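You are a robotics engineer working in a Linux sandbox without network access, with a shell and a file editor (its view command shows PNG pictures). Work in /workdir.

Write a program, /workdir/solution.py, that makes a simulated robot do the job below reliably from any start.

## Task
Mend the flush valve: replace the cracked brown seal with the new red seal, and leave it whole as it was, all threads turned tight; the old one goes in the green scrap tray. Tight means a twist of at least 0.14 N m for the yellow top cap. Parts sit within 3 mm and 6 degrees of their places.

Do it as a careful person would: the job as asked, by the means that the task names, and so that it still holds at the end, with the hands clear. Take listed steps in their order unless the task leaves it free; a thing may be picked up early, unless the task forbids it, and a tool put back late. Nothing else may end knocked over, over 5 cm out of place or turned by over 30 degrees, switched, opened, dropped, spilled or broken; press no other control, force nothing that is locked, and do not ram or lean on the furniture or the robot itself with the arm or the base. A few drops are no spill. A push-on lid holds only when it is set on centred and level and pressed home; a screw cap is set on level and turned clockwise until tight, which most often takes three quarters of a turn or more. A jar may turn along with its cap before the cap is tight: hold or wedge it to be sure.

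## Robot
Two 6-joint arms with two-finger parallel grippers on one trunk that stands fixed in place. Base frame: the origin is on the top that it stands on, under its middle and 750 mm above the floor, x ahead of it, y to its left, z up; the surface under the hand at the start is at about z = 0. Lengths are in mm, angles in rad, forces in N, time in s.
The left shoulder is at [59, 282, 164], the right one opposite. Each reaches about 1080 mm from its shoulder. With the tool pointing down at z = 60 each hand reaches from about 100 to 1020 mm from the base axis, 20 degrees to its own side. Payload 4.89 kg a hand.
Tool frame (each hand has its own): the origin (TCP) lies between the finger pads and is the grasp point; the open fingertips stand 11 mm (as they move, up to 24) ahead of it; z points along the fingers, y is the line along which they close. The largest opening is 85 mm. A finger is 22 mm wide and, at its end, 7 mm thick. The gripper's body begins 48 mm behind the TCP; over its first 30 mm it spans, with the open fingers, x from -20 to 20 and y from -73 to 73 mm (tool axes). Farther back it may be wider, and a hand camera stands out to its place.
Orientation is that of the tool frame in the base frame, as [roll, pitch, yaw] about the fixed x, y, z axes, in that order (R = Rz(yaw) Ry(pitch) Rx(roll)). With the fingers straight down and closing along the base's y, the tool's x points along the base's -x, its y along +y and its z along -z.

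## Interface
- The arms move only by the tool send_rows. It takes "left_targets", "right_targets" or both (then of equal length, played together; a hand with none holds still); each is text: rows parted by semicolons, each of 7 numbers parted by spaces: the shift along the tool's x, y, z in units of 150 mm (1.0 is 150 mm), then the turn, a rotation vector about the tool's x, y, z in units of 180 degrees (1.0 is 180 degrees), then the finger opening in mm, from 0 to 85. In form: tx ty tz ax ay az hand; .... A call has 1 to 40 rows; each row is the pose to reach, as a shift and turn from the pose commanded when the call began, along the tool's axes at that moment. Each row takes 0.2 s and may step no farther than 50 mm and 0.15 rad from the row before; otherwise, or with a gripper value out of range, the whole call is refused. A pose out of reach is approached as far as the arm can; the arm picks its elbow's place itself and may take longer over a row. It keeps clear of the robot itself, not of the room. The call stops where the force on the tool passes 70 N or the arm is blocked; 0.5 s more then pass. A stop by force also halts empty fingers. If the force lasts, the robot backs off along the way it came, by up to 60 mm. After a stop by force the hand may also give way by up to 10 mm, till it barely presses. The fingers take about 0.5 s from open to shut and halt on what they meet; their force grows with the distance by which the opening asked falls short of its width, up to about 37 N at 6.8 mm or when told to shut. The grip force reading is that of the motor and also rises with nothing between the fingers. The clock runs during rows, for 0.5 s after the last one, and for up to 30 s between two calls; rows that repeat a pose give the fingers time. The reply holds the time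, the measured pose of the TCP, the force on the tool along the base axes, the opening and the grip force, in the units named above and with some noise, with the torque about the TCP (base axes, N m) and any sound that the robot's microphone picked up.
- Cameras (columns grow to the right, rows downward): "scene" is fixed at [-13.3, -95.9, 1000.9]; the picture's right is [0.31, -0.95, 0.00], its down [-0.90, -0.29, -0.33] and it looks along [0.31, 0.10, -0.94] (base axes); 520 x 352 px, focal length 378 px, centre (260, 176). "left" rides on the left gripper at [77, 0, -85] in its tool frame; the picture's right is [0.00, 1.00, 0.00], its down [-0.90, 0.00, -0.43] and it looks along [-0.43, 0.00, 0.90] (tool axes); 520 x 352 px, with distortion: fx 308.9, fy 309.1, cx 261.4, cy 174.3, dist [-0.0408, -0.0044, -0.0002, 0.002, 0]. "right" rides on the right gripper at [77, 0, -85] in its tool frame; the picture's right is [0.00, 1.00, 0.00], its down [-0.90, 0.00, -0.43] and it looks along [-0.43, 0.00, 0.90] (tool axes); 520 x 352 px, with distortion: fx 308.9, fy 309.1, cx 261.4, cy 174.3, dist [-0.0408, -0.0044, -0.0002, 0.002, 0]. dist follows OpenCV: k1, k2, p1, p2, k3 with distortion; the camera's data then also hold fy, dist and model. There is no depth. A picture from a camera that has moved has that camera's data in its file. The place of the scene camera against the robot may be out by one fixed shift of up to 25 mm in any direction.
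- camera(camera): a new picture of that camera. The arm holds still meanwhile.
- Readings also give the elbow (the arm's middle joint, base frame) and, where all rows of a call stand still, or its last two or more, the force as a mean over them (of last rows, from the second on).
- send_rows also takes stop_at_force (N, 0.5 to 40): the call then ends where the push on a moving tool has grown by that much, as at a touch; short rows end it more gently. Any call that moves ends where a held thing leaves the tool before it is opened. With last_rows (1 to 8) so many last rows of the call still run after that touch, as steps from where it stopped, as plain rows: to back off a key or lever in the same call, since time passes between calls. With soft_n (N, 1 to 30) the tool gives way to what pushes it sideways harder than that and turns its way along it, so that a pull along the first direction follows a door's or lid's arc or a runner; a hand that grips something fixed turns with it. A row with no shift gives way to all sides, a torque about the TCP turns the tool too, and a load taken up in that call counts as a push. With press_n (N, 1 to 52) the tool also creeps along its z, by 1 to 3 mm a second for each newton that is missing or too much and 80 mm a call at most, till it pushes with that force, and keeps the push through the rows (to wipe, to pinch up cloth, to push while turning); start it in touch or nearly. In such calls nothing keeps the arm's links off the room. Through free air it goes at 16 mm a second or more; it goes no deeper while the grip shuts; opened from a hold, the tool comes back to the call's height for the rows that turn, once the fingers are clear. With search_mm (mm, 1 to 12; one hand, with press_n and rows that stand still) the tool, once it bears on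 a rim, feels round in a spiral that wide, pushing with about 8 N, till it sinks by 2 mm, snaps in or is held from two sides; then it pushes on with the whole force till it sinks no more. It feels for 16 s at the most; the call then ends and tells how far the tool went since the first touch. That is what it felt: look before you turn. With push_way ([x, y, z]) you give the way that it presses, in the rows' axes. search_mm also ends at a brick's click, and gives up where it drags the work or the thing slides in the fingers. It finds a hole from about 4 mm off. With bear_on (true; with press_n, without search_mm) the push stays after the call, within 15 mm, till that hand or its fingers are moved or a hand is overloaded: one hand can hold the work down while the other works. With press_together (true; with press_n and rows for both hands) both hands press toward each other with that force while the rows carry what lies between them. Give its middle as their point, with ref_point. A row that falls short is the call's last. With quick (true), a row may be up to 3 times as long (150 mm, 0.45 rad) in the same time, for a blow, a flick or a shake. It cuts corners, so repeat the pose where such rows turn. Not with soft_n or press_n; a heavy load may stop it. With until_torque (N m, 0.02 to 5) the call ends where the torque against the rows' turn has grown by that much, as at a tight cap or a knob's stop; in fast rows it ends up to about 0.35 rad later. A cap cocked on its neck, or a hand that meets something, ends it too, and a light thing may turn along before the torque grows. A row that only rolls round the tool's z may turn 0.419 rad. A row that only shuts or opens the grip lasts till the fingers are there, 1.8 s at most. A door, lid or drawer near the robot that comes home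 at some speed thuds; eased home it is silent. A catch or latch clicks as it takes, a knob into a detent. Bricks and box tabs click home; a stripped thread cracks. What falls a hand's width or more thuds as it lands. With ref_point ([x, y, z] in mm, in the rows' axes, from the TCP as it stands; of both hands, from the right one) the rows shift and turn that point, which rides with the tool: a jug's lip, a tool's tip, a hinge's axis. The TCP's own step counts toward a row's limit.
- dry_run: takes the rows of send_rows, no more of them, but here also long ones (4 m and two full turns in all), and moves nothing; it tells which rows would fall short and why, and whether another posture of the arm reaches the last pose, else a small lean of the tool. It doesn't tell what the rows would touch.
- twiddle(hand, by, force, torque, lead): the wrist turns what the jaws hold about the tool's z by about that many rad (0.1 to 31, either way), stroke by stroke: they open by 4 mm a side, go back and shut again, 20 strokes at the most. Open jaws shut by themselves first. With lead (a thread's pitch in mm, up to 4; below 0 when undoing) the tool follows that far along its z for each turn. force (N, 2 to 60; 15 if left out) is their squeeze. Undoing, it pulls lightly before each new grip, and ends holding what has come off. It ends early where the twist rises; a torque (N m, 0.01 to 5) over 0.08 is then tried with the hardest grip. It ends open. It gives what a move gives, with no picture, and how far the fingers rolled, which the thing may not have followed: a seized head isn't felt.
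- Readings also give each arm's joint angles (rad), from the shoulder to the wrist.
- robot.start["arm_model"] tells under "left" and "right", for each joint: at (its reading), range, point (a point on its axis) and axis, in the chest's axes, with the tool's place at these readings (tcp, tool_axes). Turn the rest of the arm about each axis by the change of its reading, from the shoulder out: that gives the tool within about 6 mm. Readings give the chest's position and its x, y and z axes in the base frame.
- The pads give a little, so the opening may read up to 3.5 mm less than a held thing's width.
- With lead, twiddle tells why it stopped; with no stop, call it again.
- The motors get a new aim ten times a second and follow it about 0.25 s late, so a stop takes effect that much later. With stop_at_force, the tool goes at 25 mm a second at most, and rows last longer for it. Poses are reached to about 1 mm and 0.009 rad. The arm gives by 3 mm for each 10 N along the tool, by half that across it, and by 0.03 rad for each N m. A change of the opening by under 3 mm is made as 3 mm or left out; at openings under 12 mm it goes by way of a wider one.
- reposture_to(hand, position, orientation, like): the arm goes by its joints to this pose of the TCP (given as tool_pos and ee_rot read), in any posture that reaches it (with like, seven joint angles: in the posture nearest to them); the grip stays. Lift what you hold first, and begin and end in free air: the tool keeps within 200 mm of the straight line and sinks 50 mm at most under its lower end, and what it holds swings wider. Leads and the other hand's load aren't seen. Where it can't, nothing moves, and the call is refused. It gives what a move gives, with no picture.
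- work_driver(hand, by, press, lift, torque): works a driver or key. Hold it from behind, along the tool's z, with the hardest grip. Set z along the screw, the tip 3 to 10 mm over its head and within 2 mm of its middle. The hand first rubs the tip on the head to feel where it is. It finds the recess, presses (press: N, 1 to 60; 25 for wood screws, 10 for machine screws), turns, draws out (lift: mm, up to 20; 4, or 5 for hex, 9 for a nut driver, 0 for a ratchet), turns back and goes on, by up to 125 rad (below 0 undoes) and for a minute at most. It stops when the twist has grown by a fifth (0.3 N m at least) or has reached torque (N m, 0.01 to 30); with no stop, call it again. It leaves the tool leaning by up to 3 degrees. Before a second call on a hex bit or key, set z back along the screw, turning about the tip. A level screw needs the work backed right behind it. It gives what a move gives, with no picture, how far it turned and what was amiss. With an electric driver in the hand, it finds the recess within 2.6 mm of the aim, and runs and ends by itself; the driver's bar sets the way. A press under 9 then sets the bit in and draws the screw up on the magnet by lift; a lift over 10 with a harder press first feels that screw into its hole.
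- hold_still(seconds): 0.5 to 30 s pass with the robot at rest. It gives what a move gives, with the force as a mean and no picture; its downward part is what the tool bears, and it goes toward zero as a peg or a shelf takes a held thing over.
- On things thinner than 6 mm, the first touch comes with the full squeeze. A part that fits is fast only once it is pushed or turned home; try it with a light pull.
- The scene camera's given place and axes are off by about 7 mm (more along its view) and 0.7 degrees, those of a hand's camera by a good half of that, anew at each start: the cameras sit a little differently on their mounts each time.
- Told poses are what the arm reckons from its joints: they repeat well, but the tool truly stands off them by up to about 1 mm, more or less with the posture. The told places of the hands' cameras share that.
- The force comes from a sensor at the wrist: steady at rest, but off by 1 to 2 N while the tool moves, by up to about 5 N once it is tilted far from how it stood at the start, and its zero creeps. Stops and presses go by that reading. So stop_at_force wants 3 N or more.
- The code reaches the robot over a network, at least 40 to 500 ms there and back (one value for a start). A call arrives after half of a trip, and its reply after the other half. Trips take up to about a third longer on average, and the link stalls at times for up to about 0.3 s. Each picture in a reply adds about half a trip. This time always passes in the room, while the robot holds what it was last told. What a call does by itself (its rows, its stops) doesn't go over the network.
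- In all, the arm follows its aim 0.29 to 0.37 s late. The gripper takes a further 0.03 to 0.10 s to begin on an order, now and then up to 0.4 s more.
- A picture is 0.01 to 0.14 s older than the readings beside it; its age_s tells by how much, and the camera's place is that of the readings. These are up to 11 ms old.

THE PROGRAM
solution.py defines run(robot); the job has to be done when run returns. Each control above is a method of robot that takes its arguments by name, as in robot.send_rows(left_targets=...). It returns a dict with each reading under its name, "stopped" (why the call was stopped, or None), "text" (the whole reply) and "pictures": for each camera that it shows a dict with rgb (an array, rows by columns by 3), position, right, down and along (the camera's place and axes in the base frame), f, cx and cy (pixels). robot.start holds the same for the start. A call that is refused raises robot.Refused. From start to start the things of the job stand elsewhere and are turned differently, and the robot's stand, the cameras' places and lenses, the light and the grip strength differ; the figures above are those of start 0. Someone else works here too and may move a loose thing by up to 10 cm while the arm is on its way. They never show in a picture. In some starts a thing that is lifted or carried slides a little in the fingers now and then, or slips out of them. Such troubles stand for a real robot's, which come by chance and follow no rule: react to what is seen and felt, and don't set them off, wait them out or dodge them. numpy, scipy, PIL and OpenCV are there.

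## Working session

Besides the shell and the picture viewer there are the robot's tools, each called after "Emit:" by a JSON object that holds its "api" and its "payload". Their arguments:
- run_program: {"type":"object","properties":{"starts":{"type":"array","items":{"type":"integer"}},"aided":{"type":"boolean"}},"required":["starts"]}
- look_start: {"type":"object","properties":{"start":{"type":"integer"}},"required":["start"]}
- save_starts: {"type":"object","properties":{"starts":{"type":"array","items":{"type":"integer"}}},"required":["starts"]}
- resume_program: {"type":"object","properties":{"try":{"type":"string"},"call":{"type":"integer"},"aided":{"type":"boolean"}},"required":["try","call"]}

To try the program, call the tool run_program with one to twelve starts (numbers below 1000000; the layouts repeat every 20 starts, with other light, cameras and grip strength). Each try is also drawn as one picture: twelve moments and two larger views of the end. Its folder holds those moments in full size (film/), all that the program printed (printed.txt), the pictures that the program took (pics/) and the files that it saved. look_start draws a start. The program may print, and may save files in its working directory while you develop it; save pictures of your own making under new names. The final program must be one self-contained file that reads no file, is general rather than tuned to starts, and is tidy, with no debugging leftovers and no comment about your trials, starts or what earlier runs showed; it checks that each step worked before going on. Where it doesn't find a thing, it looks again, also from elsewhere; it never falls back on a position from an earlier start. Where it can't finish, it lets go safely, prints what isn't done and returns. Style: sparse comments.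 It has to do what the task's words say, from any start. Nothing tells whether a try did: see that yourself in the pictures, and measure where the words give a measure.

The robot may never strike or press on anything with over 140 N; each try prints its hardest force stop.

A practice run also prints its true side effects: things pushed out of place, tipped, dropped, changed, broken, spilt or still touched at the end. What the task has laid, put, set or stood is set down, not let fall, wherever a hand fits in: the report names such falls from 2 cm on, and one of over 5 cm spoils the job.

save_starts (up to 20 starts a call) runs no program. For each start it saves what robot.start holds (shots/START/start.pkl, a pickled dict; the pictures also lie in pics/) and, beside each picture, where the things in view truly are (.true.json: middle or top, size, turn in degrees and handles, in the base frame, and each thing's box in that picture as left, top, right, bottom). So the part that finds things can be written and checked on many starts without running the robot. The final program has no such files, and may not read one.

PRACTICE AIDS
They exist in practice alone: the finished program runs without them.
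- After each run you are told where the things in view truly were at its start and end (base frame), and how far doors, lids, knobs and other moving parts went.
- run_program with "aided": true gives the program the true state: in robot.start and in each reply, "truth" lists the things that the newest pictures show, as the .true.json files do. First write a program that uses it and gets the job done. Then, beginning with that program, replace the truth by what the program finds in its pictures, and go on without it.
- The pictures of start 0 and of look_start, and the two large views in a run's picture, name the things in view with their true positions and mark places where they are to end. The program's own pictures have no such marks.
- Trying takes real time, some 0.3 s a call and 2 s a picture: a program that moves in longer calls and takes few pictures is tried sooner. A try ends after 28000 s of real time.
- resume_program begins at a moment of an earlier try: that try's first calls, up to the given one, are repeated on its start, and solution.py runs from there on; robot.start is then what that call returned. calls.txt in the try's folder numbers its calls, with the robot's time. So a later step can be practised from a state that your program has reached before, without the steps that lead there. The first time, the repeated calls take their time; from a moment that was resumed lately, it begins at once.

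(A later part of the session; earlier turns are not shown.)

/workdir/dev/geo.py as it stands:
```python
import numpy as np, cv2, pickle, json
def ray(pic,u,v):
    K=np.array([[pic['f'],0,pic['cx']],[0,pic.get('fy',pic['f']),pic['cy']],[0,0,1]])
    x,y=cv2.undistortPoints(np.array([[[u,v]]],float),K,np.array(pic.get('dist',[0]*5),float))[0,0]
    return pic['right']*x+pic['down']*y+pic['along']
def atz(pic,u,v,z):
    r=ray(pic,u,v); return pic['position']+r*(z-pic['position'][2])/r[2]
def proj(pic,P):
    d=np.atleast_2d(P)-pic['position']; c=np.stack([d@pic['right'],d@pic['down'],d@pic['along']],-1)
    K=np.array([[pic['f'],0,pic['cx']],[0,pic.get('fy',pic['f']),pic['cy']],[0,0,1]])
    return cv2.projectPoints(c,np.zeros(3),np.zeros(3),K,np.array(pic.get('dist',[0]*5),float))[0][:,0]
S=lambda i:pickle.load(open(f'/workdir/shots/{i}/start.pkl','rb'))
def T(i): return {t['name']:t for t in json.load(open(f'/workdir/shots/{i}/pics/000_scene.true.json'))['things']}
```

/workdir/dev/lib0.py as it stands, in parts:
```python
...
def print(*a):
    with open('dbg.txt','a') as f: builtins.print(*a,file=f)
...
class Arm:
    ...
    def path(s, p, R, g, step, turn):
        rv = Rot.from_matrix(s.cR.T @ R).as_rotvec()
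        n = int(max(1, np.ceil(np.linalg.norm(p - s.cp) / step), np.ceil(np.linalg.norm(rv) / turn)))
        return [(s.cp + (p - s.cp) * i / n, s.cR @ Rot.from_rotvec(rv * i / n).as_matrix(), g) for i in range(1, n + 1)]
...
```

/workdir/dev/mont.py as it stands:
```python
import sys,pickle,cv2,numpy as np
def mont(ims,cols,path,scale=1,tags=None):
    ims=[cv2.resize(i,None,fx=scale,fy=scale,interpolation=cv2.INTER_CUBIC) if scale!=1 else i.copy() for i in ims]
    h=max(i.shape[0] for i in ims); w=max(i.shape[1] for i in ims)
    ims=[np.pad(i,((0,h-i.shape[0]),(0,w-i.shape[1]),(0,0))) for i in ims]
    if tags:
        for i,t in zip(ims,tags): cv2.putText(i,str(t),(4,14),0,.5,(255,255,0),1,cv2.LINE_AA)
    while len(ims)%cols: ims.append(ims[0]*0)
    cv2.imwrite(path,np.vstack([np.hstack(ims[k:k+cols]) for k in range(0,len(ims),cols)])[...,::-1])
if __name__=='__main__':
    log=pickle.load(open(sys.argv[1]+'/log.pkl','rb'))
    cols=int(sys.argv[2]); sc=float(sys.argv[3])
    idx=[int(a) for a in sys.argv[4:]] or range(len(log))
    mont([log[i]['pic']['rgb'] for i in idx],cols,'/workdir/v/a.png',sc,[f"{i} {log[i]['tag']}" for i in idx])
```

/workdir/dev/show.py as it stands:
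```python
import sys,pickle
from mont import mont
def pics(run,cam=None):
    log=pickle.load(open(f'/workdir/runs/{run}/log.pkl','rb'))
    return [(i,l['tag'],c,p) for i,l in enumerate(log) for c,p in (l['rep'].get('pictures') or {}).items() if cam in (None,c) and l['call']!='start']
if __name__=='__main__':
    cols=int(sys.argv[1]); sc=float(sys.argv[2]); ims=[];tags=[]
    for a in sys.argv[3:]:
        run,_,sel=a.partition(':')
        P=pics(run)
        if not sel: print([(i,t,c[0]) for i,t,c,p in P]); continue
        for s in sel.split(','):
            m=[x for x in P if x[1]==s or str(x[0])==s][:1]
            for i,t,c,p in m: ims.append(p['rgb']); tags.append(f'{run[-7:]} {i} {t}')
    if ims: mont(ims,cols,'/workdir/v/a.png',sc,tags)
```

Emit:
{"api": "run_program", "payload": {"starts": [2,19,1,3,4,5,6,8], "aided": true}}

```text
start 2: the program ran to its end; ended at 188 s after 43 calls; force stops 0; side effects: valve lift is still touched; picture: runs/010_start2/film.png
truly, at the start (base frame, mm): new red seal middle [225.0, 5.0, 25.0], turned -90.0 degrees; grey lift tube middle [255.0, 195.0, 128.0], turned -90.0 degrees; blue float middle [255.0, 195.0, 141.0], turned -90.0 degrees; yellow top cap middle [255.0, 195.0, 190.0], turned -90.0 degrees; cracked brown seal middle [255.0, 195.0, 75.0], turned -90.0 degrees; valve scrap top [240.0, 360.0, 12.0], turned -90.0 degrees; small orange t-shirt middle [529.0, -396.0, 36.0], its own corners (two of the hem, then the upper outer ends) [[615.0, -382.0, 6.0], [537.0, -400.0, 5.0], [481.0, -297.0, 5.0], [586.0, -470.0, 5.0]], the middle of its top edge [439.0, -368.0, 6.0], 21% lying open; pale blue wash basin middle [530.0, -387.0, 50.0], turned -90.0 degrees; flush valve body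 middle [255.0, 176.0, 103.0], turned -90.0 degrees; green scrap tray middle [240.0, 360.0, 21.0], turned -90.0 degrees; valve repair board middle [285.0, 185.0, 31.0], turned -90.0 degrees; flush valve leaflet middle [541.0, 170.0, 133.0], turned -92.0 degrees
truly, at the end (base frame, mm): new red seal middle [225.0, 5.0, 25.0], turned -90.0 degrees; grey lift tube middle [253.0, 195.0, 245.0], turned -89.0 degrees; blue float middle [253.0, 195.0, 258.0], turned -89.0 degrees; yellow top cap middle [371.0, 165.0, 19.0], turned -90.0 degrees; cracked brown seal middle [254.0, 195.0, 75.0], turned -89.0 degrees; valve scrap top [240.0, 360.0, 12.0], turned -90.0 degrees; flush valve body middle [255.0, 176.0, 103.0], turned -89.0 degrees; valve repair board middle [285.0, 185.0, 31.0], turned -90.0 degrees; small orange t-shirt middle [529.0, -396.0, 36.0], its own corners (two of the hem, then the upper outer ends) [[615.0, -382.0, 6.0], [537.0, -400.0, 5.0], [481.0, -297.0, 5.0], [586.0, -470.0, 5.0]], the middle of its top edge [439.0, -368.0, 6.0], 21% lying open; pale blue wash basin middle [530.0, -387.0, 50.0], turned -90.0 degrees; green scrap tray middle [240.0, 360.0, 21.0], turned -90.0 degrees; flush valve leaflet middle [541.0, 170.0, 133.0], turned -92.0 degrees; clothes peg jaw middle [283.0, -716.0, 110.0], turned to -0.0 degrees (shut 0.0, open 18.0); clothes peg middle [294.0, -717.0, 110.0], turned -98.0 degrees; clothes peg middle [257.0, -719.0, 110.0], turned -81.0 degrees; peg tray middle [220.0, -720.0, 118.0], turned -90.0 degrees
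truly, parts that move: clothes peg jaw turns from 0 (shut) to 18 (open) degrees: -0 at the start, -0 to -0 on the way, -0 at the end

start 19: the program ran to its end; ended at 172 s after 43 calls; force stops 0; side effects: valve lift is still touched; picture: runs/010_start19/film.png
truly, at the start (base frame, mm): new red seal middle [125.0, -145.0, 25.0], turned -90.0 degrees; grey lift tube middle [155.0, 45.0, 128.0], turned -90.0 degrees; blue float middle [155.0, 45.0, 141.0], turned -90.0 degrees; yellow top cap middle [155.0, 45.0, 190.0], turned -90.0 degrees; cracked brown seal middle [155.0, 45.0, 75.0], turned -90.0 degrees; valve scrap top [140.0, 210.0, 12.0], turned -90.0 degrees; flush valve leaflet middle [431.0, -14.0, 133.0], turned -89.0 degrees; pale blue wash basin middle [430.0, -537.0, 50.0], turned -90.0 degrees; small orange t-shirt middle [429.0, -546.0, 36.0], its own corners (two of the hem, then the upper outer ends) [[515.0, -532.0, 6.0], [437.0, -550.0, 5.0], [381.0, -447.0, 5.0], [486.0, -620.0, 5.0]], the middle of its top edge [339.0, -518.0, 6.0], 21% lying open
truly, at the end (base frame, mm): new red seal middle [125.0, -145.0, 25.0], turned -90.0 degrees; grey lift tube middle [154.0, 47.0, 245.0], turned -89.0 degrees; blue float middle [154.0, 47.0, 258.0], turned -89.0 degrees; yellow top cap middle [269.0, 15.0, 19.0], turned -88.0 degrees; cracked brown seal middle [155.0, 46.0, 75.0], turned -89.0 degrees; valve scrap top [140.0, 210.0, 12.0], turned -90.0 degrees; flush valve body middle [155.0, 27.0, 103.0], turned -89.0 degrees; valve repair board middle [185.0, 35.0, 31.0], turned -90.0 degrees; small orange t-shirt middle [429.0, -546.0, 36.0], its own corners (two of the hem, then the upper outer ends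) [[515.0, -532.0, 6.0], [437.0, -550.0, 5.0], [381.0, -447.0, 5.0], [486.0, -620.0, 5.0]], the middle of its top edge [339.0, -518.0, 6.0], 21% lying open; pale blue wash basin middle [430.0, -537.0, 50.0], turned -90.0 degrees; green scrap tray middle [140.0, 210.0, 21.0], turned -90.0 degrees; flush valve leaflet middle [431.0, -14.0, 133.0], turned -89.0 degrees

start 1: the program ran to its end; ended at 175 s after 43 calls; force stops 0; side effects: valve lift is still touched; picture: runs/010_start1/film.png
truly, at the start (base frame, mm): new red seal middle [175.0, -145.0, 25.0], turned -90.0 degrees; grey lift tube middle [205.0, 45.0, 128.0], turned -90.0 degrees; blue float middle [205.0, 45.0, 141.0], turned -90.0 degrees; yellow top cap middle [205.0, 45.0, 190.0], turned -90.0 degrees; cracked brown seal middle [205.0, 45.0, 75.0], turned -90.0 degrees; valve scrap top [190.0, 210.0, 12.0], turned -90.0 degrees; flush valve leaflet middle [499.0, 87.0, 133.0], turned -91.0 degrees; pale blue wash basin middle [480.0, -537.0, 50.0], turned -90.0 degrees; small orange t-shirt middle [479.0, -546.0, 36.0], its own corners (two of the hem, then the upper outer ends) [[565.0, -532.0, 6.0], [487.0, -550.0, 5.0], [431.0, -447.0, 5.0], [536.0, -620.0, 5.0]], the middle of its top edge [389.0, -518.0, 6.0], 21% lying open; green scrap tray middle [190.0, 210.0, 21.0], turned -90.0 degrees
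truly, at the end (base frame, mm): new red seal middle [175.0, -145.0, 25.0], turned -90.0 degrees; grey lift tube middle [205.0, 48.0, 245.0], turned -89.0 degrees; blue float middle [205.0, 47.0, 258.0], turned -89.0 degrees; yellow top cap middle [321.0, 14.0, 19.0], turned -89.0 degrees; cracked brown seal middle [205.0, 46.0, 75.0], turned -89.0 degrees; valve scrap top [190.0, 210.0, 12.0], turned -90.0 degrees; flush valve body middle [205.0, 27.0, 103.0], turned -89.0 degrees; valve repair board middle [235.0, 35.0, 31.0], turned -90.0 degrees; green scrap tray middle [190.0, 210.0, 21.0], turned -90.0 degrees; small orange t-shirt middle [479.0, -546.0, 36.0], its own corners (two of the hem, then the upper outer ends) [[565.0, -532.0, 6.0], [487.0, -550.0, 5.0], [431.0, -447.0, 5.0], [536.0, -620.0, 5.0]], the middle of its top edge [389.0, -518.0, 6.0], 21% lying open; pale blue wash basin middle [480.0, -537.0, 50.0], turned -90.0 degrees; flush valve leaflet middle [499.0, 87.0, 133.0], turned -91.0 degrees

start 3: the program ran to its end; ended at 166 s after 43 calls; force stops 0; side effects: valve lift is still touched; picture: runs/010_start3/film.png
truly, at the start (base frame, mm): new red seal middle [225.0, 5.0, 25.0], turned -90.0 degrees; grey lift tube middle [255.0, 195.0, 128.0], turned -90.0 degrees; blue float middle [255.0, 195.0, 141.0], turned -90.0 degrees; yellow top cap middle [255.0, 195.0, 190.0], turned -90.0 degrees; cracked brown seal middle [255.0, 195.0, 75.0], turned -90.0 degrees; valve scrap top [240.0, 360.0, 12.0], turned -90.0 degrees; small orange t-shirt middle [529.0, -396.0, 36.0], its own corners (two of the hem, then the upper outer ends) [[615.0, -382.0, 6.0], [537.0, -400.0, 5.0], [481.0, -297.0, 5.0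], [586.0, -470.0, 5.0]], the middle of its top edge [439.0, -368.0, 6.0], 21% lying open; pale blue wash basin middle [530.0, -387.0, 50.0], turned -90.0 degrees; green scrap tray middle [240.0, 360.0, 21.0], turned -90.0 degrees; flush valve body middle [255.0, 176.0, 103.0], turned -90.0 degrees
truly, at the end (base frame, mm): new red seal middle [225.0, 5.0, 25.0], turned -90.0 degrees; grey lift tube middle [254.0, 197.0, 245.0], turned -89.0 degrees; blue float middle [254.0, 197.0, 258.0], turned -89.0 degrees; yellow top cap middle [371.0, 165.0, 19.0], turned -89.0 degrees; cracked brown seal middle [254.0, 196.0, 75.0], turned -89.0 degrees; valve scrap top [240.0, 360.0, 12.0], turned -90.0 degrees; flush valve body middle [255.0, 177.0, 103.0], turned -89.0 degrees; valve repair board middle [285.0, 185.0, 31.0], turned -90.0 degrees; small orange t-shirt middle [529.0, -396.0, 36.0], its own corners (two of the hem, then the upper outer ends) [[615.0, -382.0, 6.0], [537.0, -400.0, 5.0], [481.0, -297.0, 5.0], [586.0, -470.0, 5.0]], the middle of its top edge [439.0, -368.0, 6.0], 21% lying open; pale blue wash basin middle [530.0, -387.0, 50.0], turned -90.0 degrees; green scrap tray middle [240.0, 360.0, 21.0], turned -90.0 degrees; flush valve leaflet middle [563.0, 190.0, 133.0], turned -89.0 degrees; peg tray middle [220.0, -720.0, 118.0], turned -90.0 degrees

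start 4: the program ran to its end; ended at 173 s after 43 calls; force stops 0; side effects: valve lift is still touched; picture: runs/010_start4/film.png
truly, at the start (base frame, mm): new red seal middle [225.0, -95.0, 25.0], turned -90.0 degrees; grey lift tube middle [255.0, 95.0, 128.0], turned -90.0 degrees; blue float middle [255.0, 95.0, 141.0], turned -90.0 degrees; yellow top cap middle [255.0, 95.0, 190.0], turned -90.0 degrees; cracked brown seal middle [255.0, 95.0, 75.0], turned -90.0 degrees; valve scrap top [240.0, 260.0, 12.0], turned -90.0 degrees; small orange t-shirt middle [529.0, -496.0, 36.0], its own corners (two of the hem, then the upper outer ends) [[615.0, -482.0, 6.0], [537.0, -500.0, 5.0], [481.0, -397.0, 5.0], [586.0, -570.0, 5.0]], the middle of its top edge [439.0, -468.0, 6.0], 21% lying open; pale blue wash basin middle [530.0, -487.0, 50.0], turned -90.0 degrees; green scrap tray middle [240.0, 260.0, 21.0], turned -90.0 degrees; flush valve leaflet middle [549.0, 83.0, 133.0], turned -88.0 degrees; flush valve body middle [255.0, 76.0, 103.0], turned -90.0 degrees
truly, at the end (base frame, mm): new red seal middle [225.0, -95.0, 25.0], turned -90.0 degrees; grey lift tube middle [255.0, 97.0, 245.0], turned -89.0 degrees; blue float middle [255.0, 97.0, 258.0], turned -89.0 degrees; yellow top cap middle [370.0, 65.0, 19.0], turned -90.0 degrees; cracked brown seal middle [255.0, 96.0, 75.0], turned -90.0 degrees; valve scrap top [240.0, 260.0, 12.0], turned -90.0 degrees; flush valve body middle [255.0, 77.0, 103.0], turned -89.0 degrees; valve repair board middle [285.0, 85.0, 31.0], turned -90.0 degrees; green scrap tray middle [240.0, 260.0, 21.0], turned -90.0 degrees; small orange t-shirt middle [529.0, -496.0,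 36.0], its own corners (two of the hem, then the upper outer ends) [[615.0, -482.0, 6.0], [537.0, -500.0, 5.0], [481.0, -397.0, 5.0], [586.0, -570.0, 5.0]], the middle of its top edge [439.0, -468.0, 6.0], 21% lying open; pale blue wash basin middle [530.0, -487.0, 50.0], turned -90.0 degrees; flush valve leaflet middle [549.0, 83.0, 133.0], turned -88.0 degrees

start 5: the program ran to its end; ended at 97 s after 28 calls; force stops 0; side effects: valve body was pushed out of place; valve cap is still touched; picture: runs/010_start5/film.png
truly, at the start (base frame, mm): new red seal middle [225.0, -145.0, 25.0], turned -90.0 degrees; grey lift tube middle [255.0, 45.0, 128.0], turned -90.0 degrees; blue float middle [255.0, 45.0, 141.0], turned -90.0 degrees; yellow top cap middle [255.0, 45.0, 190.0], turned -90.0 degrees; cracked brown seal middle [255.0, 45.0, 75.0], turned -90.0 degrees; valve scrap top [240.0, 210.0, 12.0], turned -90.0 degrees; flush valve leaflet middle [552.0, -3.0, 133.0], turned -90.0 degrees; pale blue wash basin middle [530.0, -537.0, 50.0], turned -90.0 degrees; small orange t-shirt middle [529.0, -546.0, 36.0], its own corners (two of the hem, then the upper outer ends) [[615.0, -532.0, 6.0], [537.0, -550.0, 5.0], [481.0, -447.0, 5.0], [586.0, -620.0, 5.0]], the middle of its top edge [439.0, -518.0, 6.0], 21% lying open; green scrap tray middle [240.0, 210.0, 21.0], turned -90.0 degrees; flush valve body middle [255.0, 26.0, 103.0], turned -90.0 degrees; valve repair board middle [285.0, 35.0, 31.0], turned -90.0 degrees
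truly, at the end (base frame, mm): new red seal middle [167.0, -146.0, 25.0], turned -93.0 degrees; grey lift tube middle [352.0, 10.0, 174.0], turned 166.0 degrees; blue float middle [354.0, 10.0, 187.0], turned 166.0 degrees; yellow top cap middle [354.0, 11.0, 240.0], turned -105.0 degrees; cracked brown seal middle [349.0, 11.0, 121.0], turned 166.0 degrees; valve scrap top [201.0, 208.0, 12.0], turned -93.0 degrees; flush valve body middle [332.0, 15.0, 150.0], turned 166.0 degrees; flush valve leaflet middle [552.0, -3.0, 133.0], turned -90.0 degrees; valve repair board middle [235.0, 31.0, 31.0], turned -93.0 degrees; green scrap tray middle [201.0, 208.0, 21.0], turned -93.0 degrees; small orange t-shirt middle [529.0, -546.0, 36.0], its own corners (two of the hem, then the upper outer ends) [[615.0, -532.0, 6.0], [537.0, -550.0, 5.0], [481.0, -447.0, 5.0], [586.0, -620.0, 5.0]], the middle of its top edge [439.0, -518.0, 6.0], 21% lying open; pale blue wash basin middle [530.0, -537.0, 50.0], turned -90.0 degrees

start 6: the program ran to its end; ended at 166 s after 42 calls; force stops 0; side effects: none; picture: runs/010_start6/film.png
truly, at the start (base frame, mm): new red seal middle [225.0, -145.0, 25.0], turned -90.0 degrees; grey lift tube middle [255.0, 45.0, 128.0], turned -90.0 degrees; blue float middle [255.0, 45.0, 141.0], turned -90.0 degrees; yellow top cap middle [255.0, 45.0, 190.0], turned -90.0 degrees; cracked brown seal middle [255.0, 45.0, 75.0], turned -90.0 degrees; valve scrap top [240.0, 210.0, 12.0], turned -90.0 degrees; flush valve leaflet middle [543.0, -21.0, 133.0], turned -88.0 degrees; pale blue wash basin middle [530.0, -537.0, 50.0], turned -90.0 degrees; small orange t-shirt middle [529.0, -546.0, 36.0], its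 own corners (two of the hem, then the upper outer ends) [[615.0, -532.0, 6.0], [537.0, -550.0, 5.0], [481.0, -447.0, 5.0], [586.0, -620.0, 5.0]], the middle of its top edge [439.0, -518.0, 6.0], 21% lying open; flush valve body middle [255.0, 26.0, 103.0], turned -90.0 degrees; green scrap tray middle [240.0, 210.0, 21.0], turned -90.0 degrees
truly, at the end (base frame, mm): new red seal middle [225.0, -145.0, 25.0], turned -90.0 degrees; grey lift tube middle [254.0, 46.0, 128.0], turned -85.0 degrees; blue float middle [254.0, 46.0, 141.0], turned -85.0 degrees; yellow top cap middle [371.0, 16.0, 19.0], turned -89.0 degrees; cracked brown seal middle [254.0, 46.0, 75.0], turned -89.0 degrees; valve scrap top [240.0, 210.0, 12.0], turned -90.0 degrees; flush valve body middle [255.0, 27.0, 103.0], turned -89.0 degrees; valve repair board middle [285.0, 35.0, 31.0], turned -90.0 degrees; green scrap tray middle [240.0, 210.0, 21.0], turned -90.0 degrees; flush valve leaflet middle [543.0, -21.0, 133.0], turned -88.0 degrees; small orange t-shirt middle [529.0, -546.0, 36.0], its own corners (two of the hem, then the upper outer ends) [[615.0, -532.0, 6.0], [537.0, -550.0, 5.0], [481.0, -447.0, 5.0], [586.0, -620.0, 5.0]], the middle of its top edge [439.0, -518.0, 6.0], 21% lying open; pale blue wash basin middle [530.0, -537.0, 50.0], turned -90.0 degrees

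start 8: the program ran to its end; ended at 85 s after 28 calls; force stops 0; side effects: valve body tipped; valve body was pushed out of place; valve cap is still touched; picture: runs/010_start8/film.png
truly, at the start (base frame, mm): new red seal middle [225.0, -145.0, 25.0], turned -90.0 degrees; grey lift tube middle [255.0, 45.0, 128.0], turned -90.0 degrees; blue float middle [255.0, 45.0, 141.0], turned -90.0 degrees; yellow top cap middle [255.0, 45.0, 190.0], turned -90.0 degrees; cracked brown seal middle [255.0, 45.0, 75.0], turned -90.0 degrees; valve scrap top [240.0, 210.0, 12.0], turned -90.0 degrees; flush valve leaflet middle [544.0, -11.0, 133.0], turned -89.0 degrees; pale blue wash basin middle [530.0, -537.0, 50.0], turned -90.0 degrees; small orange t-shirt middle [529.0, -546.0, 36.0], its own corners (two of the hem, then the upper outer ends) [[615.0, -532.0, 6.0], [537.0, -550.0, 5.0], [481.0, -447.0, 5.0], [586.0, -620.0, 5.0]], the middle of its top edge [439.0, -518.0, 6.0], 21% lying open; green scrap tray middle [240.0, 210.0, 21.0], turned -90.0 degrees; flush valve body middle [255.0, 26.0, 103.0], turned -90.0 degrees; valve repair board middle [285.0, 35.0, 31.0], turned -90.0 degrees
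truly, at the end (base frame, mm): new red seal middle [169.0, -145.0, 25.0], turned -92.0 degrees; grey lift tube middle [306.0, 11.0, 216.0], turned 135.0 degrees; blue float middle [319.0, 11.0, 218.0], turned 135.0 degrees; yellow top cap middle [366.0, 12.0, 230.0], turned 87.0 degrees; cracked brown seal middle [251.0, 10.0, 204.0], turned 135.0 degrees; valve scrap top [200.0, 209.0, 12.0], turned -93.0 degrees; flush valve body middle [274.0, 15.0, 229.0], turned 136.0 degrees; flush valve leaflet middle [544.0, -11.0, 133.0], turned -89.0 degrees; valve repair board middle [235.0, 32.0, 31.0], turned -92.0 degrees; green scrap tray middle [200.0, 209.0, 21.0], turned -93.0 degrees; small orange t-shirt middle [529.0, -546.0, 36.0], its own corners (two of the hem, then the upper outer ends) [[615.0, -532.0, 6.0], [537.0, -550.0, 5.0], [481.0, -447.0, 5.0], [586.0, -620.0, 5.0]], the middle of its top edge [439.0, -518.0, 6.0], 21% lying open; pale blue wash basin middle [530.0, -537.0, 50.0], turned -90.0 degrees
```

```bash
cd /workdir; for d in runs/010_start{2,5,6,8}; do echo $d; cat $d/dbg.txt | tr -s ' ' | cut -c1-150; done; cd dev; python3 - <<'E'
import pickle
for s in (5,8):
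    log=pickle.load(open(f'../runs/010_start{s}/log.pkl','rb'))
    for l in log:
        r=l['rep']
        if l['call']=='twiddle': print(r['text'][:300].replace('\n',' '))
        if l['call']=='camera': print(s,l['tag'],r.get('time_s'),[(t['name'][-5:],t['centre']) for t in r['truth'] if t['name'] in('yellow top cap','valve repair board')])
E
```

```text
runs/010_start2
 STOP 147.5 it has come off its thread and is still held
capoff [1, 0, 13] tilt 1 w 36.0 yaw 180
capup [0, 0, 13] tilt 1 w 36.0 yaw 180
caplow [0, 0, 13] tilt 1 w 36.0 yaw 180
griptube [0, 0, 57] tilt 0 w 22.1 yaw -179
tubeup [1, 0, 58] tilt 0 w 22.1 yaw -179
TROUBLE there is no clear way for the arm tubeup [253.8 195.5 302.7]
runs/010_start5
 STOP 79.0 it has come off its thread and is still held
capoff [1, 0, 14] tilt 0 w 36.0 yaw -179
capup [1, 0, 14] tilt 0 w 36.0 yaw -179
TROUBLE the arm fell short capup [377.3 10.5 67.9]
runs/010_start6
 STOP 136.9 it has come off its thread and is still held
capoff [-1, 0, 15] tilt 1 w 36.1 yaw -179
capup [0, 0, 15] tilt 1 w 36.1 yaw -179
caplow [-1, 0, 15] tilt 1 w 36.1 yaw -179
griptube [0, 0, 57] tilt 0 w 22.0 yaw -179
 STOP 161.0 stopped in row 5 (left hand): the held thing left the tool; the commanded pose is now the measured one
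TROUBLE the part slipped out of the fingers griptube [253.5 46.5 246.9]
runs/010_start8
 STOP 65.5 it has come off its thread and is still held
capoff [1, 0, 13] tilt 0 w 36.0 yaw 1
capup [0, 0, 13] tilt 0 w 36.0 yaw 1
TROUBLE the arm fell short capup [385. 10.2 70.8]
5 above None [('p cap', [255.0, 45.0, 190.0]), ('board', [285.0, 35.0, 31.0])]
5 above90 None [('p cap', [255.0, 45.0, 190.0]), ('board', [285.0, 35.0, 31.0])]
5 above270 None [('p cap', [255.0, 45.0, 190.0]), ('board', [285.0, 35.0, 31.0])]
5 atcap None [('p cap', [255.0, 45.0, 190.0]), ('board', [285.0, 35.0, 31.0])]
time_s: 79.0 left_tool_pos: [253.9, 46.1, 212.1] left_ee_rot: [-3.141, 0.012, -1.213] left_contact_force: [1.1, 0.2, -1.9] left_ft_torque: [-0.02, 0.16, -0.01] left_width: 36.0 left_gripper_force: 24.5 left_joint angles: [0.771, -0.161, 0.0, 2.065, 1.894, 1.576, 2.702] left_elbow: [6.0, 462.0, 583.8
5 capoff None [('p cap', [254.0, 45.0, 198.0]), ('board', [285.0, 35.0, 31.0])]
5 capup None [('p cap', [254.0, 46.0, 219.0]), ('board', [285.0, 35.0, 31.0])]
5 capup None [('p cap', [354.0, 11.0, 240.0]), ('board', [235.0, 31.0, 31.0])]
8 above None [('p cap', [255.0, 45.0, 190.0]), ('board', [285.0, 35.0, 31.0])]
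8 above90 None [('p cap', [255.0, 45.0, 190.0]), ('board', [285.0, 35.0, 31.0])]
8 above270 None [('p cap', [255.0, 45.0, 190.0]), ('board', [285.0, 35.0, 31.0])]
8 atcap None [('p cap', [255.0, 45.0, 190.0]), ('board', [285.0, 35.0, 31.0])]
time_s: 65.5 left_tool_pos: [254.4, 45.9, 210.0] left_ee_rot: [3.141, 0.005, -1.213] left_contact_force: [0.4, -0.1, -2.6] left_ft_torque: [0.04, 0.07, -0.01] left_width: 36.0 left_gripper_force: 37.3 left_joint angles: [0.77, -0.162, 0.0, 2.073, 1.908, 1.573, 2.698] left_elbow: [6.0, 463.0, 583.1] 
8 capoff None [('p cap', [255.0, 45.0, 197.0]), ('board', [285.0, 35.0, 31.0])]
8 capup None [('p cap', [254.0, 46.0, 218.0]), ('board', [285.0, 35.0, 31.0])]
8 capup None [('p cap', [366.0, 12.0, 230.0]), ('board', [235.0, 32.0, 31.0])]
```

```bash
cd /workdir/dev; python3 - <<'E'
import pickle,glob
for f in sorted(glob.glob('../runs/0[01][09]_start*/log.pkl')):
    log=pickle.load(open(f,'rb'))
    print(f[8:-8],[(l['rep']['left_tool_pos'][2],[s for s in l['rep']['text'].split('\n') if 'roll' in s or 'sound' in s][0][-75:]) for l in log if l['call']=='twiddle'])
E
python3 show.py 3 1 009_start19:above,capoff,capup,nocap,rod,preold,gripold,oldlow,prenew,newover,pretube,afterseal
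```

```text
009_start19 [(209.5, 'fingers rolled: -14.329'), (218.3, 'fingers rolled: -6.283')]
009_start2 [(208.8, 'fingers rolled: -11.711'), (218.4, 'fingers rolled: -9.425')]
010_start1 [(209.8, 'fingers rolled: -11.188'), (219.2, 'fingers rolled: -9.425')]
010_start19 [(210.2, 'fingers rolled: -14.329'), (218.2, 'fingers rolled: -6.283')]
010_start2 [(208.8, 'fingers rolled: -11.711'), (217.6, 'fingers rolled: -9.425')]
010_start3 [(210.0, 'fingers rolled: -14.853'), (218.6, 'fingers rolled: -6.283')]
010_start4 [(209.0, 'fingers rolled: -11.362'), (217.8, 'fingers rolled: -9.425')]
010_start5 [(212.1, 'fingers rolled: -8.221')]
010_start6 [(211.4, 'fingers rolled: -14.504'), (221.4, 'fingers rolled: -6.283')]
010_start8 [(210.0, 'fingers rolled: -5.079')]
```

View /workdir/v/a.png

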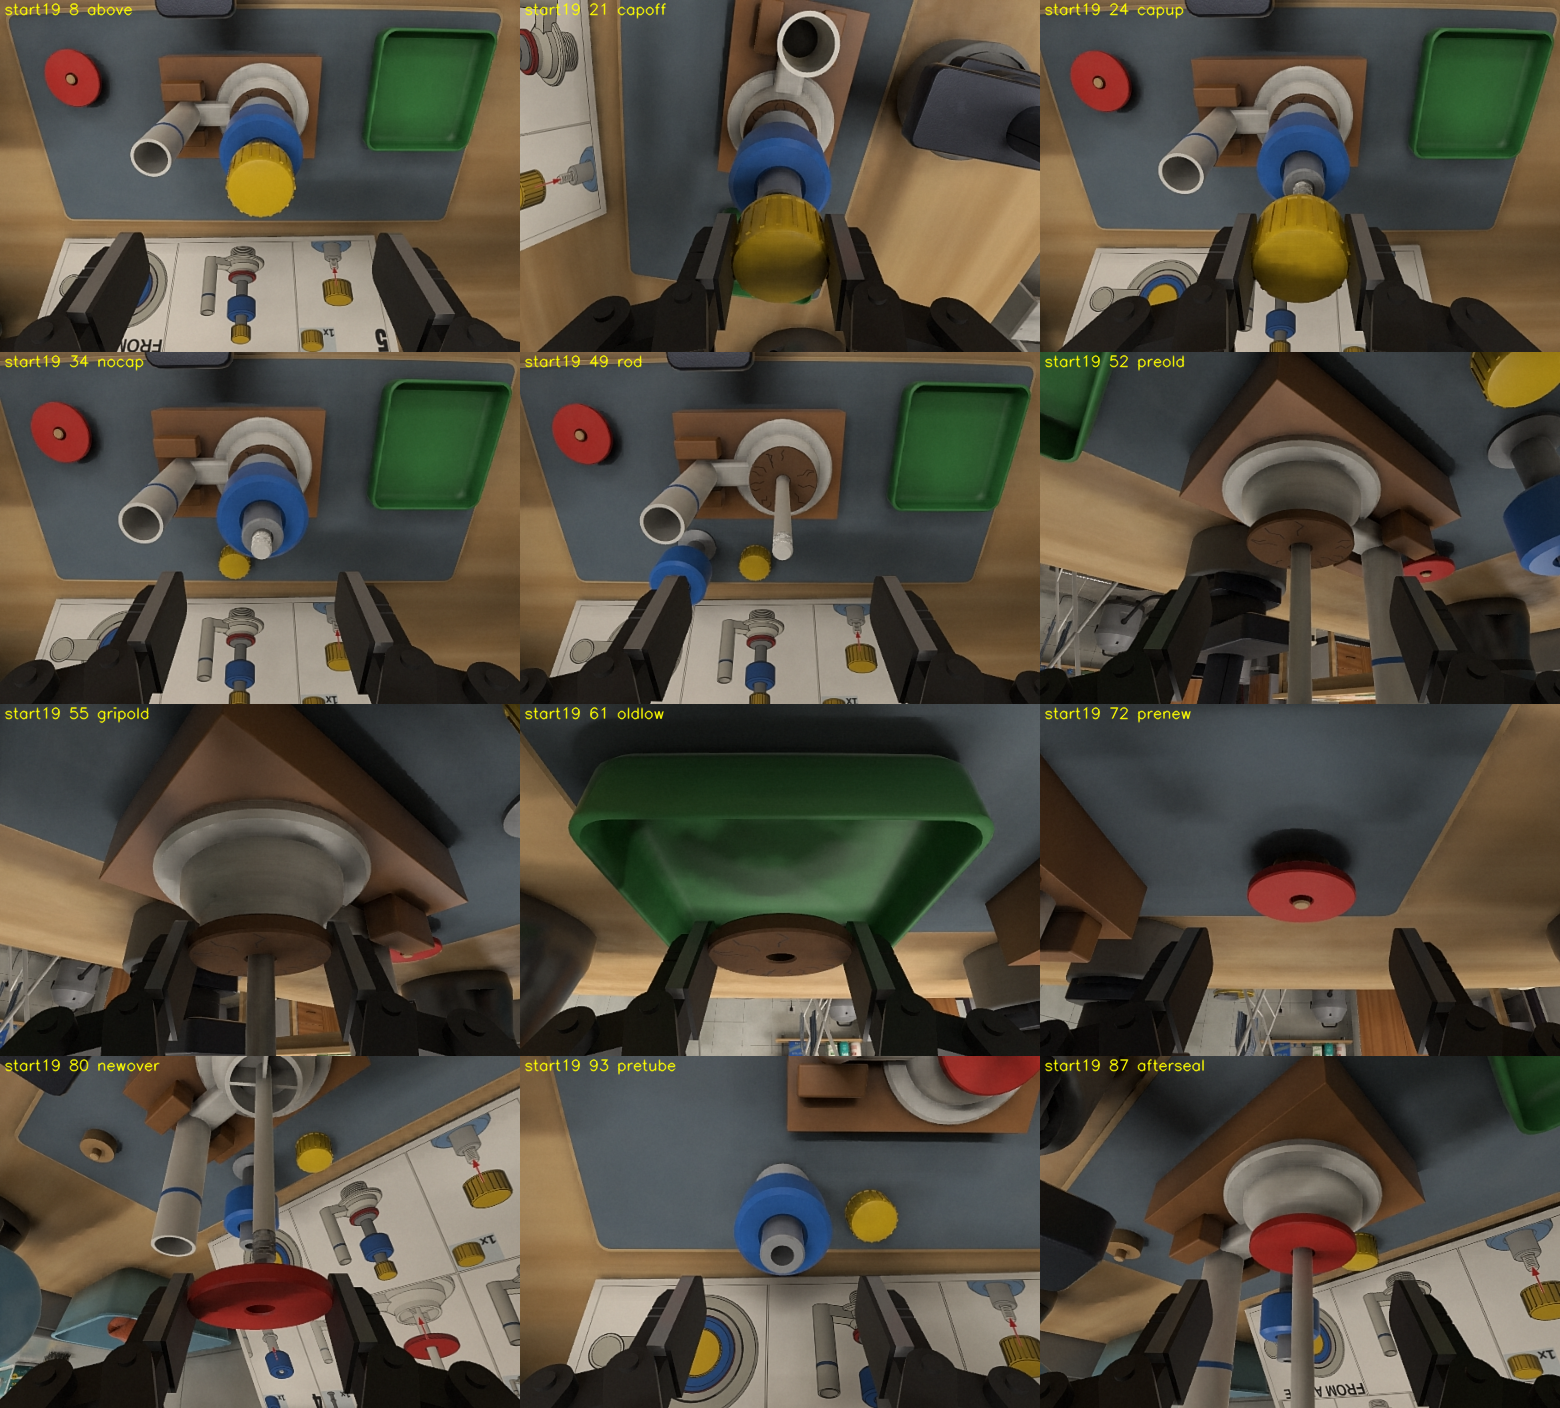

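```bash
cd /workdir/dev; cat > t3.py <<'E'
import pickle,glob,numpy as np,cv2
from geo import proj
from show import pics
np.set_printoptions(linewidth=200,suppress=True)
runs=['009_start19','009_start2']+[f'010_start{i}' for i in (1,3,4,5,6,8)]
for run in runs:
    log=pickle.load(open(f'../runs/{run}/log.pkl','rb'))
    V=np.array([x for x in log[0]['rep']['truth'] if x['name']=='yellow top cap'][0]['centre'])*[1,1,0]
    P={t:p for i,t,c,p in pics(run,'left')[::-1]}
    def col(tag,pt):
        if tag not in P: return None
        p=P[tag]; u,v=proj(p,V+pt)[0].round().astype(int)
        return np.median(p['rgb'][v-1:v+2,u-1:u+2].reshape(-1,3),0).astype(int).tolist()
    print(run,dict(mat=col('above',[-70,-110,8]),mat2=col('above',[100,130,8]),cap=col('above',[0,0,201]),flo=col('above',[-27,0,140]),red=col('above',[-30,-172,28]),brown=col('above',[-23,0,78]),block=col('above',[-42,-45,44]),table=col('above',[163,120,0]),tray=col('above',[-15,165,12]),flange=col('above',[-40,0,48]),tubeside=col('nocap',[-11,0,167]),tubetop=col('nocap',[-9,0,178])))
E
python3 t3.py | tr -d "'" | sed 's/, /,/g'; python3 - <<'E'
import sys; sys.path.insert(0,'/workdir/dev')
from show import pics; from mont import mont
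P={t:p['rgb'] for i,t,c,p in pics('009_start19','left')[::-1]}
ims=[P['above'][90:230,190:330],P['nocap'][90:230,190:330],P['rod'][80:220,190:330],P['pretube'][90:230,190:330],P['capup'][170:310,190:330],P['tubelow'][60:200,190:330],P['tubelow'][160:300,190:330],P['newover'][150:290,190:330]]
mont(ims,4,'/workdir/v/a.png',2.8)
E
```

```text
009_start19 {mat: [78,84,88],mat2: [52,57,59],cap: [189,152,24],flo: [64,82,118],red: [170,51,44],brown: [132,131,127],block: [105,74,51],table: [81,62,38],tray: [51,104,53],flange: [162,155,147],tubeside: [79,78,82],tubetop: [112,111,109]}
009_start2 {mat: [98,100,105],mat2: [49,50,51],cap: [192,149,21],flo: [82,98,136],red: [197,60,53],brown: [127,115,107],block: [147,98,69],table: [112,82,54],tray: [57,107,55],flange: [202,188,176],tubeside: [109,103,104],tubetop: [85,79,76]}
010_start1 {mat: [79,79,76],mat2: [62,62,59],cap: [199,149,19],flo: [124,117,115],red: [172,46,35],brown: [89,59,39],block: [127,79,51],table: [109,77,46],tray: [59,112,52],flange: [197,174,152],tubeside: [38,43,50],tubetop: [97,88,84]}
010_start3 {mat: [64,70,75],mat2: [34,37,38],cap: [136,108,16],flo: [56,71,103],red: [131,39,35],brown: [100,97,97],block: [96,67,48],table: [71,54,34],tray: [36,74,39],flange: [137,135,131],tubeside: [68,68,73],tubetop: [80,80,81]}
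010_start4 {mat: [84,87,85],mat2: [61,63,61],cap: [200,156,22],flo: [82,99,134],red: [198,60,50],brown: [155,147,138],block: [143,95,62],table: [122,90,55],tray: [63,120,58],flange: [195,181,162],tubeside: [112,111,113],tubetop: [154,147,135]}
010_start5 {mat: [96,106,111],mat2: [60,68,70],cap: [195,161,28],flo: [78,104,147],red: [195,57,50],brown: [143,143,141],block: [134,94,65],table: [123,97,63],tray: [58,121,63],flange: [188,185,179],tubeside: None,tubetop: None}
010_start6 {mat: [67,71,73],mat2: [46,49,49],cap: [158,125,16],flo: [60,72,97],red: [154,45,38],brown: [68,49,33],block: [110,76,50],table: [86,65,40],tray: [46,93,46],flange: [159,152,138],tubeside: [73,73,76],tubetop: [94,91,87]}
010_start8 {mat: [78,86,93],mat2: [56,60,65],cap: [182,148,26],flo: [68,89,133],red: [182,55,48],brown: [69,56,51],block: [120,83,60],table: [99,75,50],tray: [46,97,52],flange: [167,161,160],tubeside: None,tubetop: None}
```

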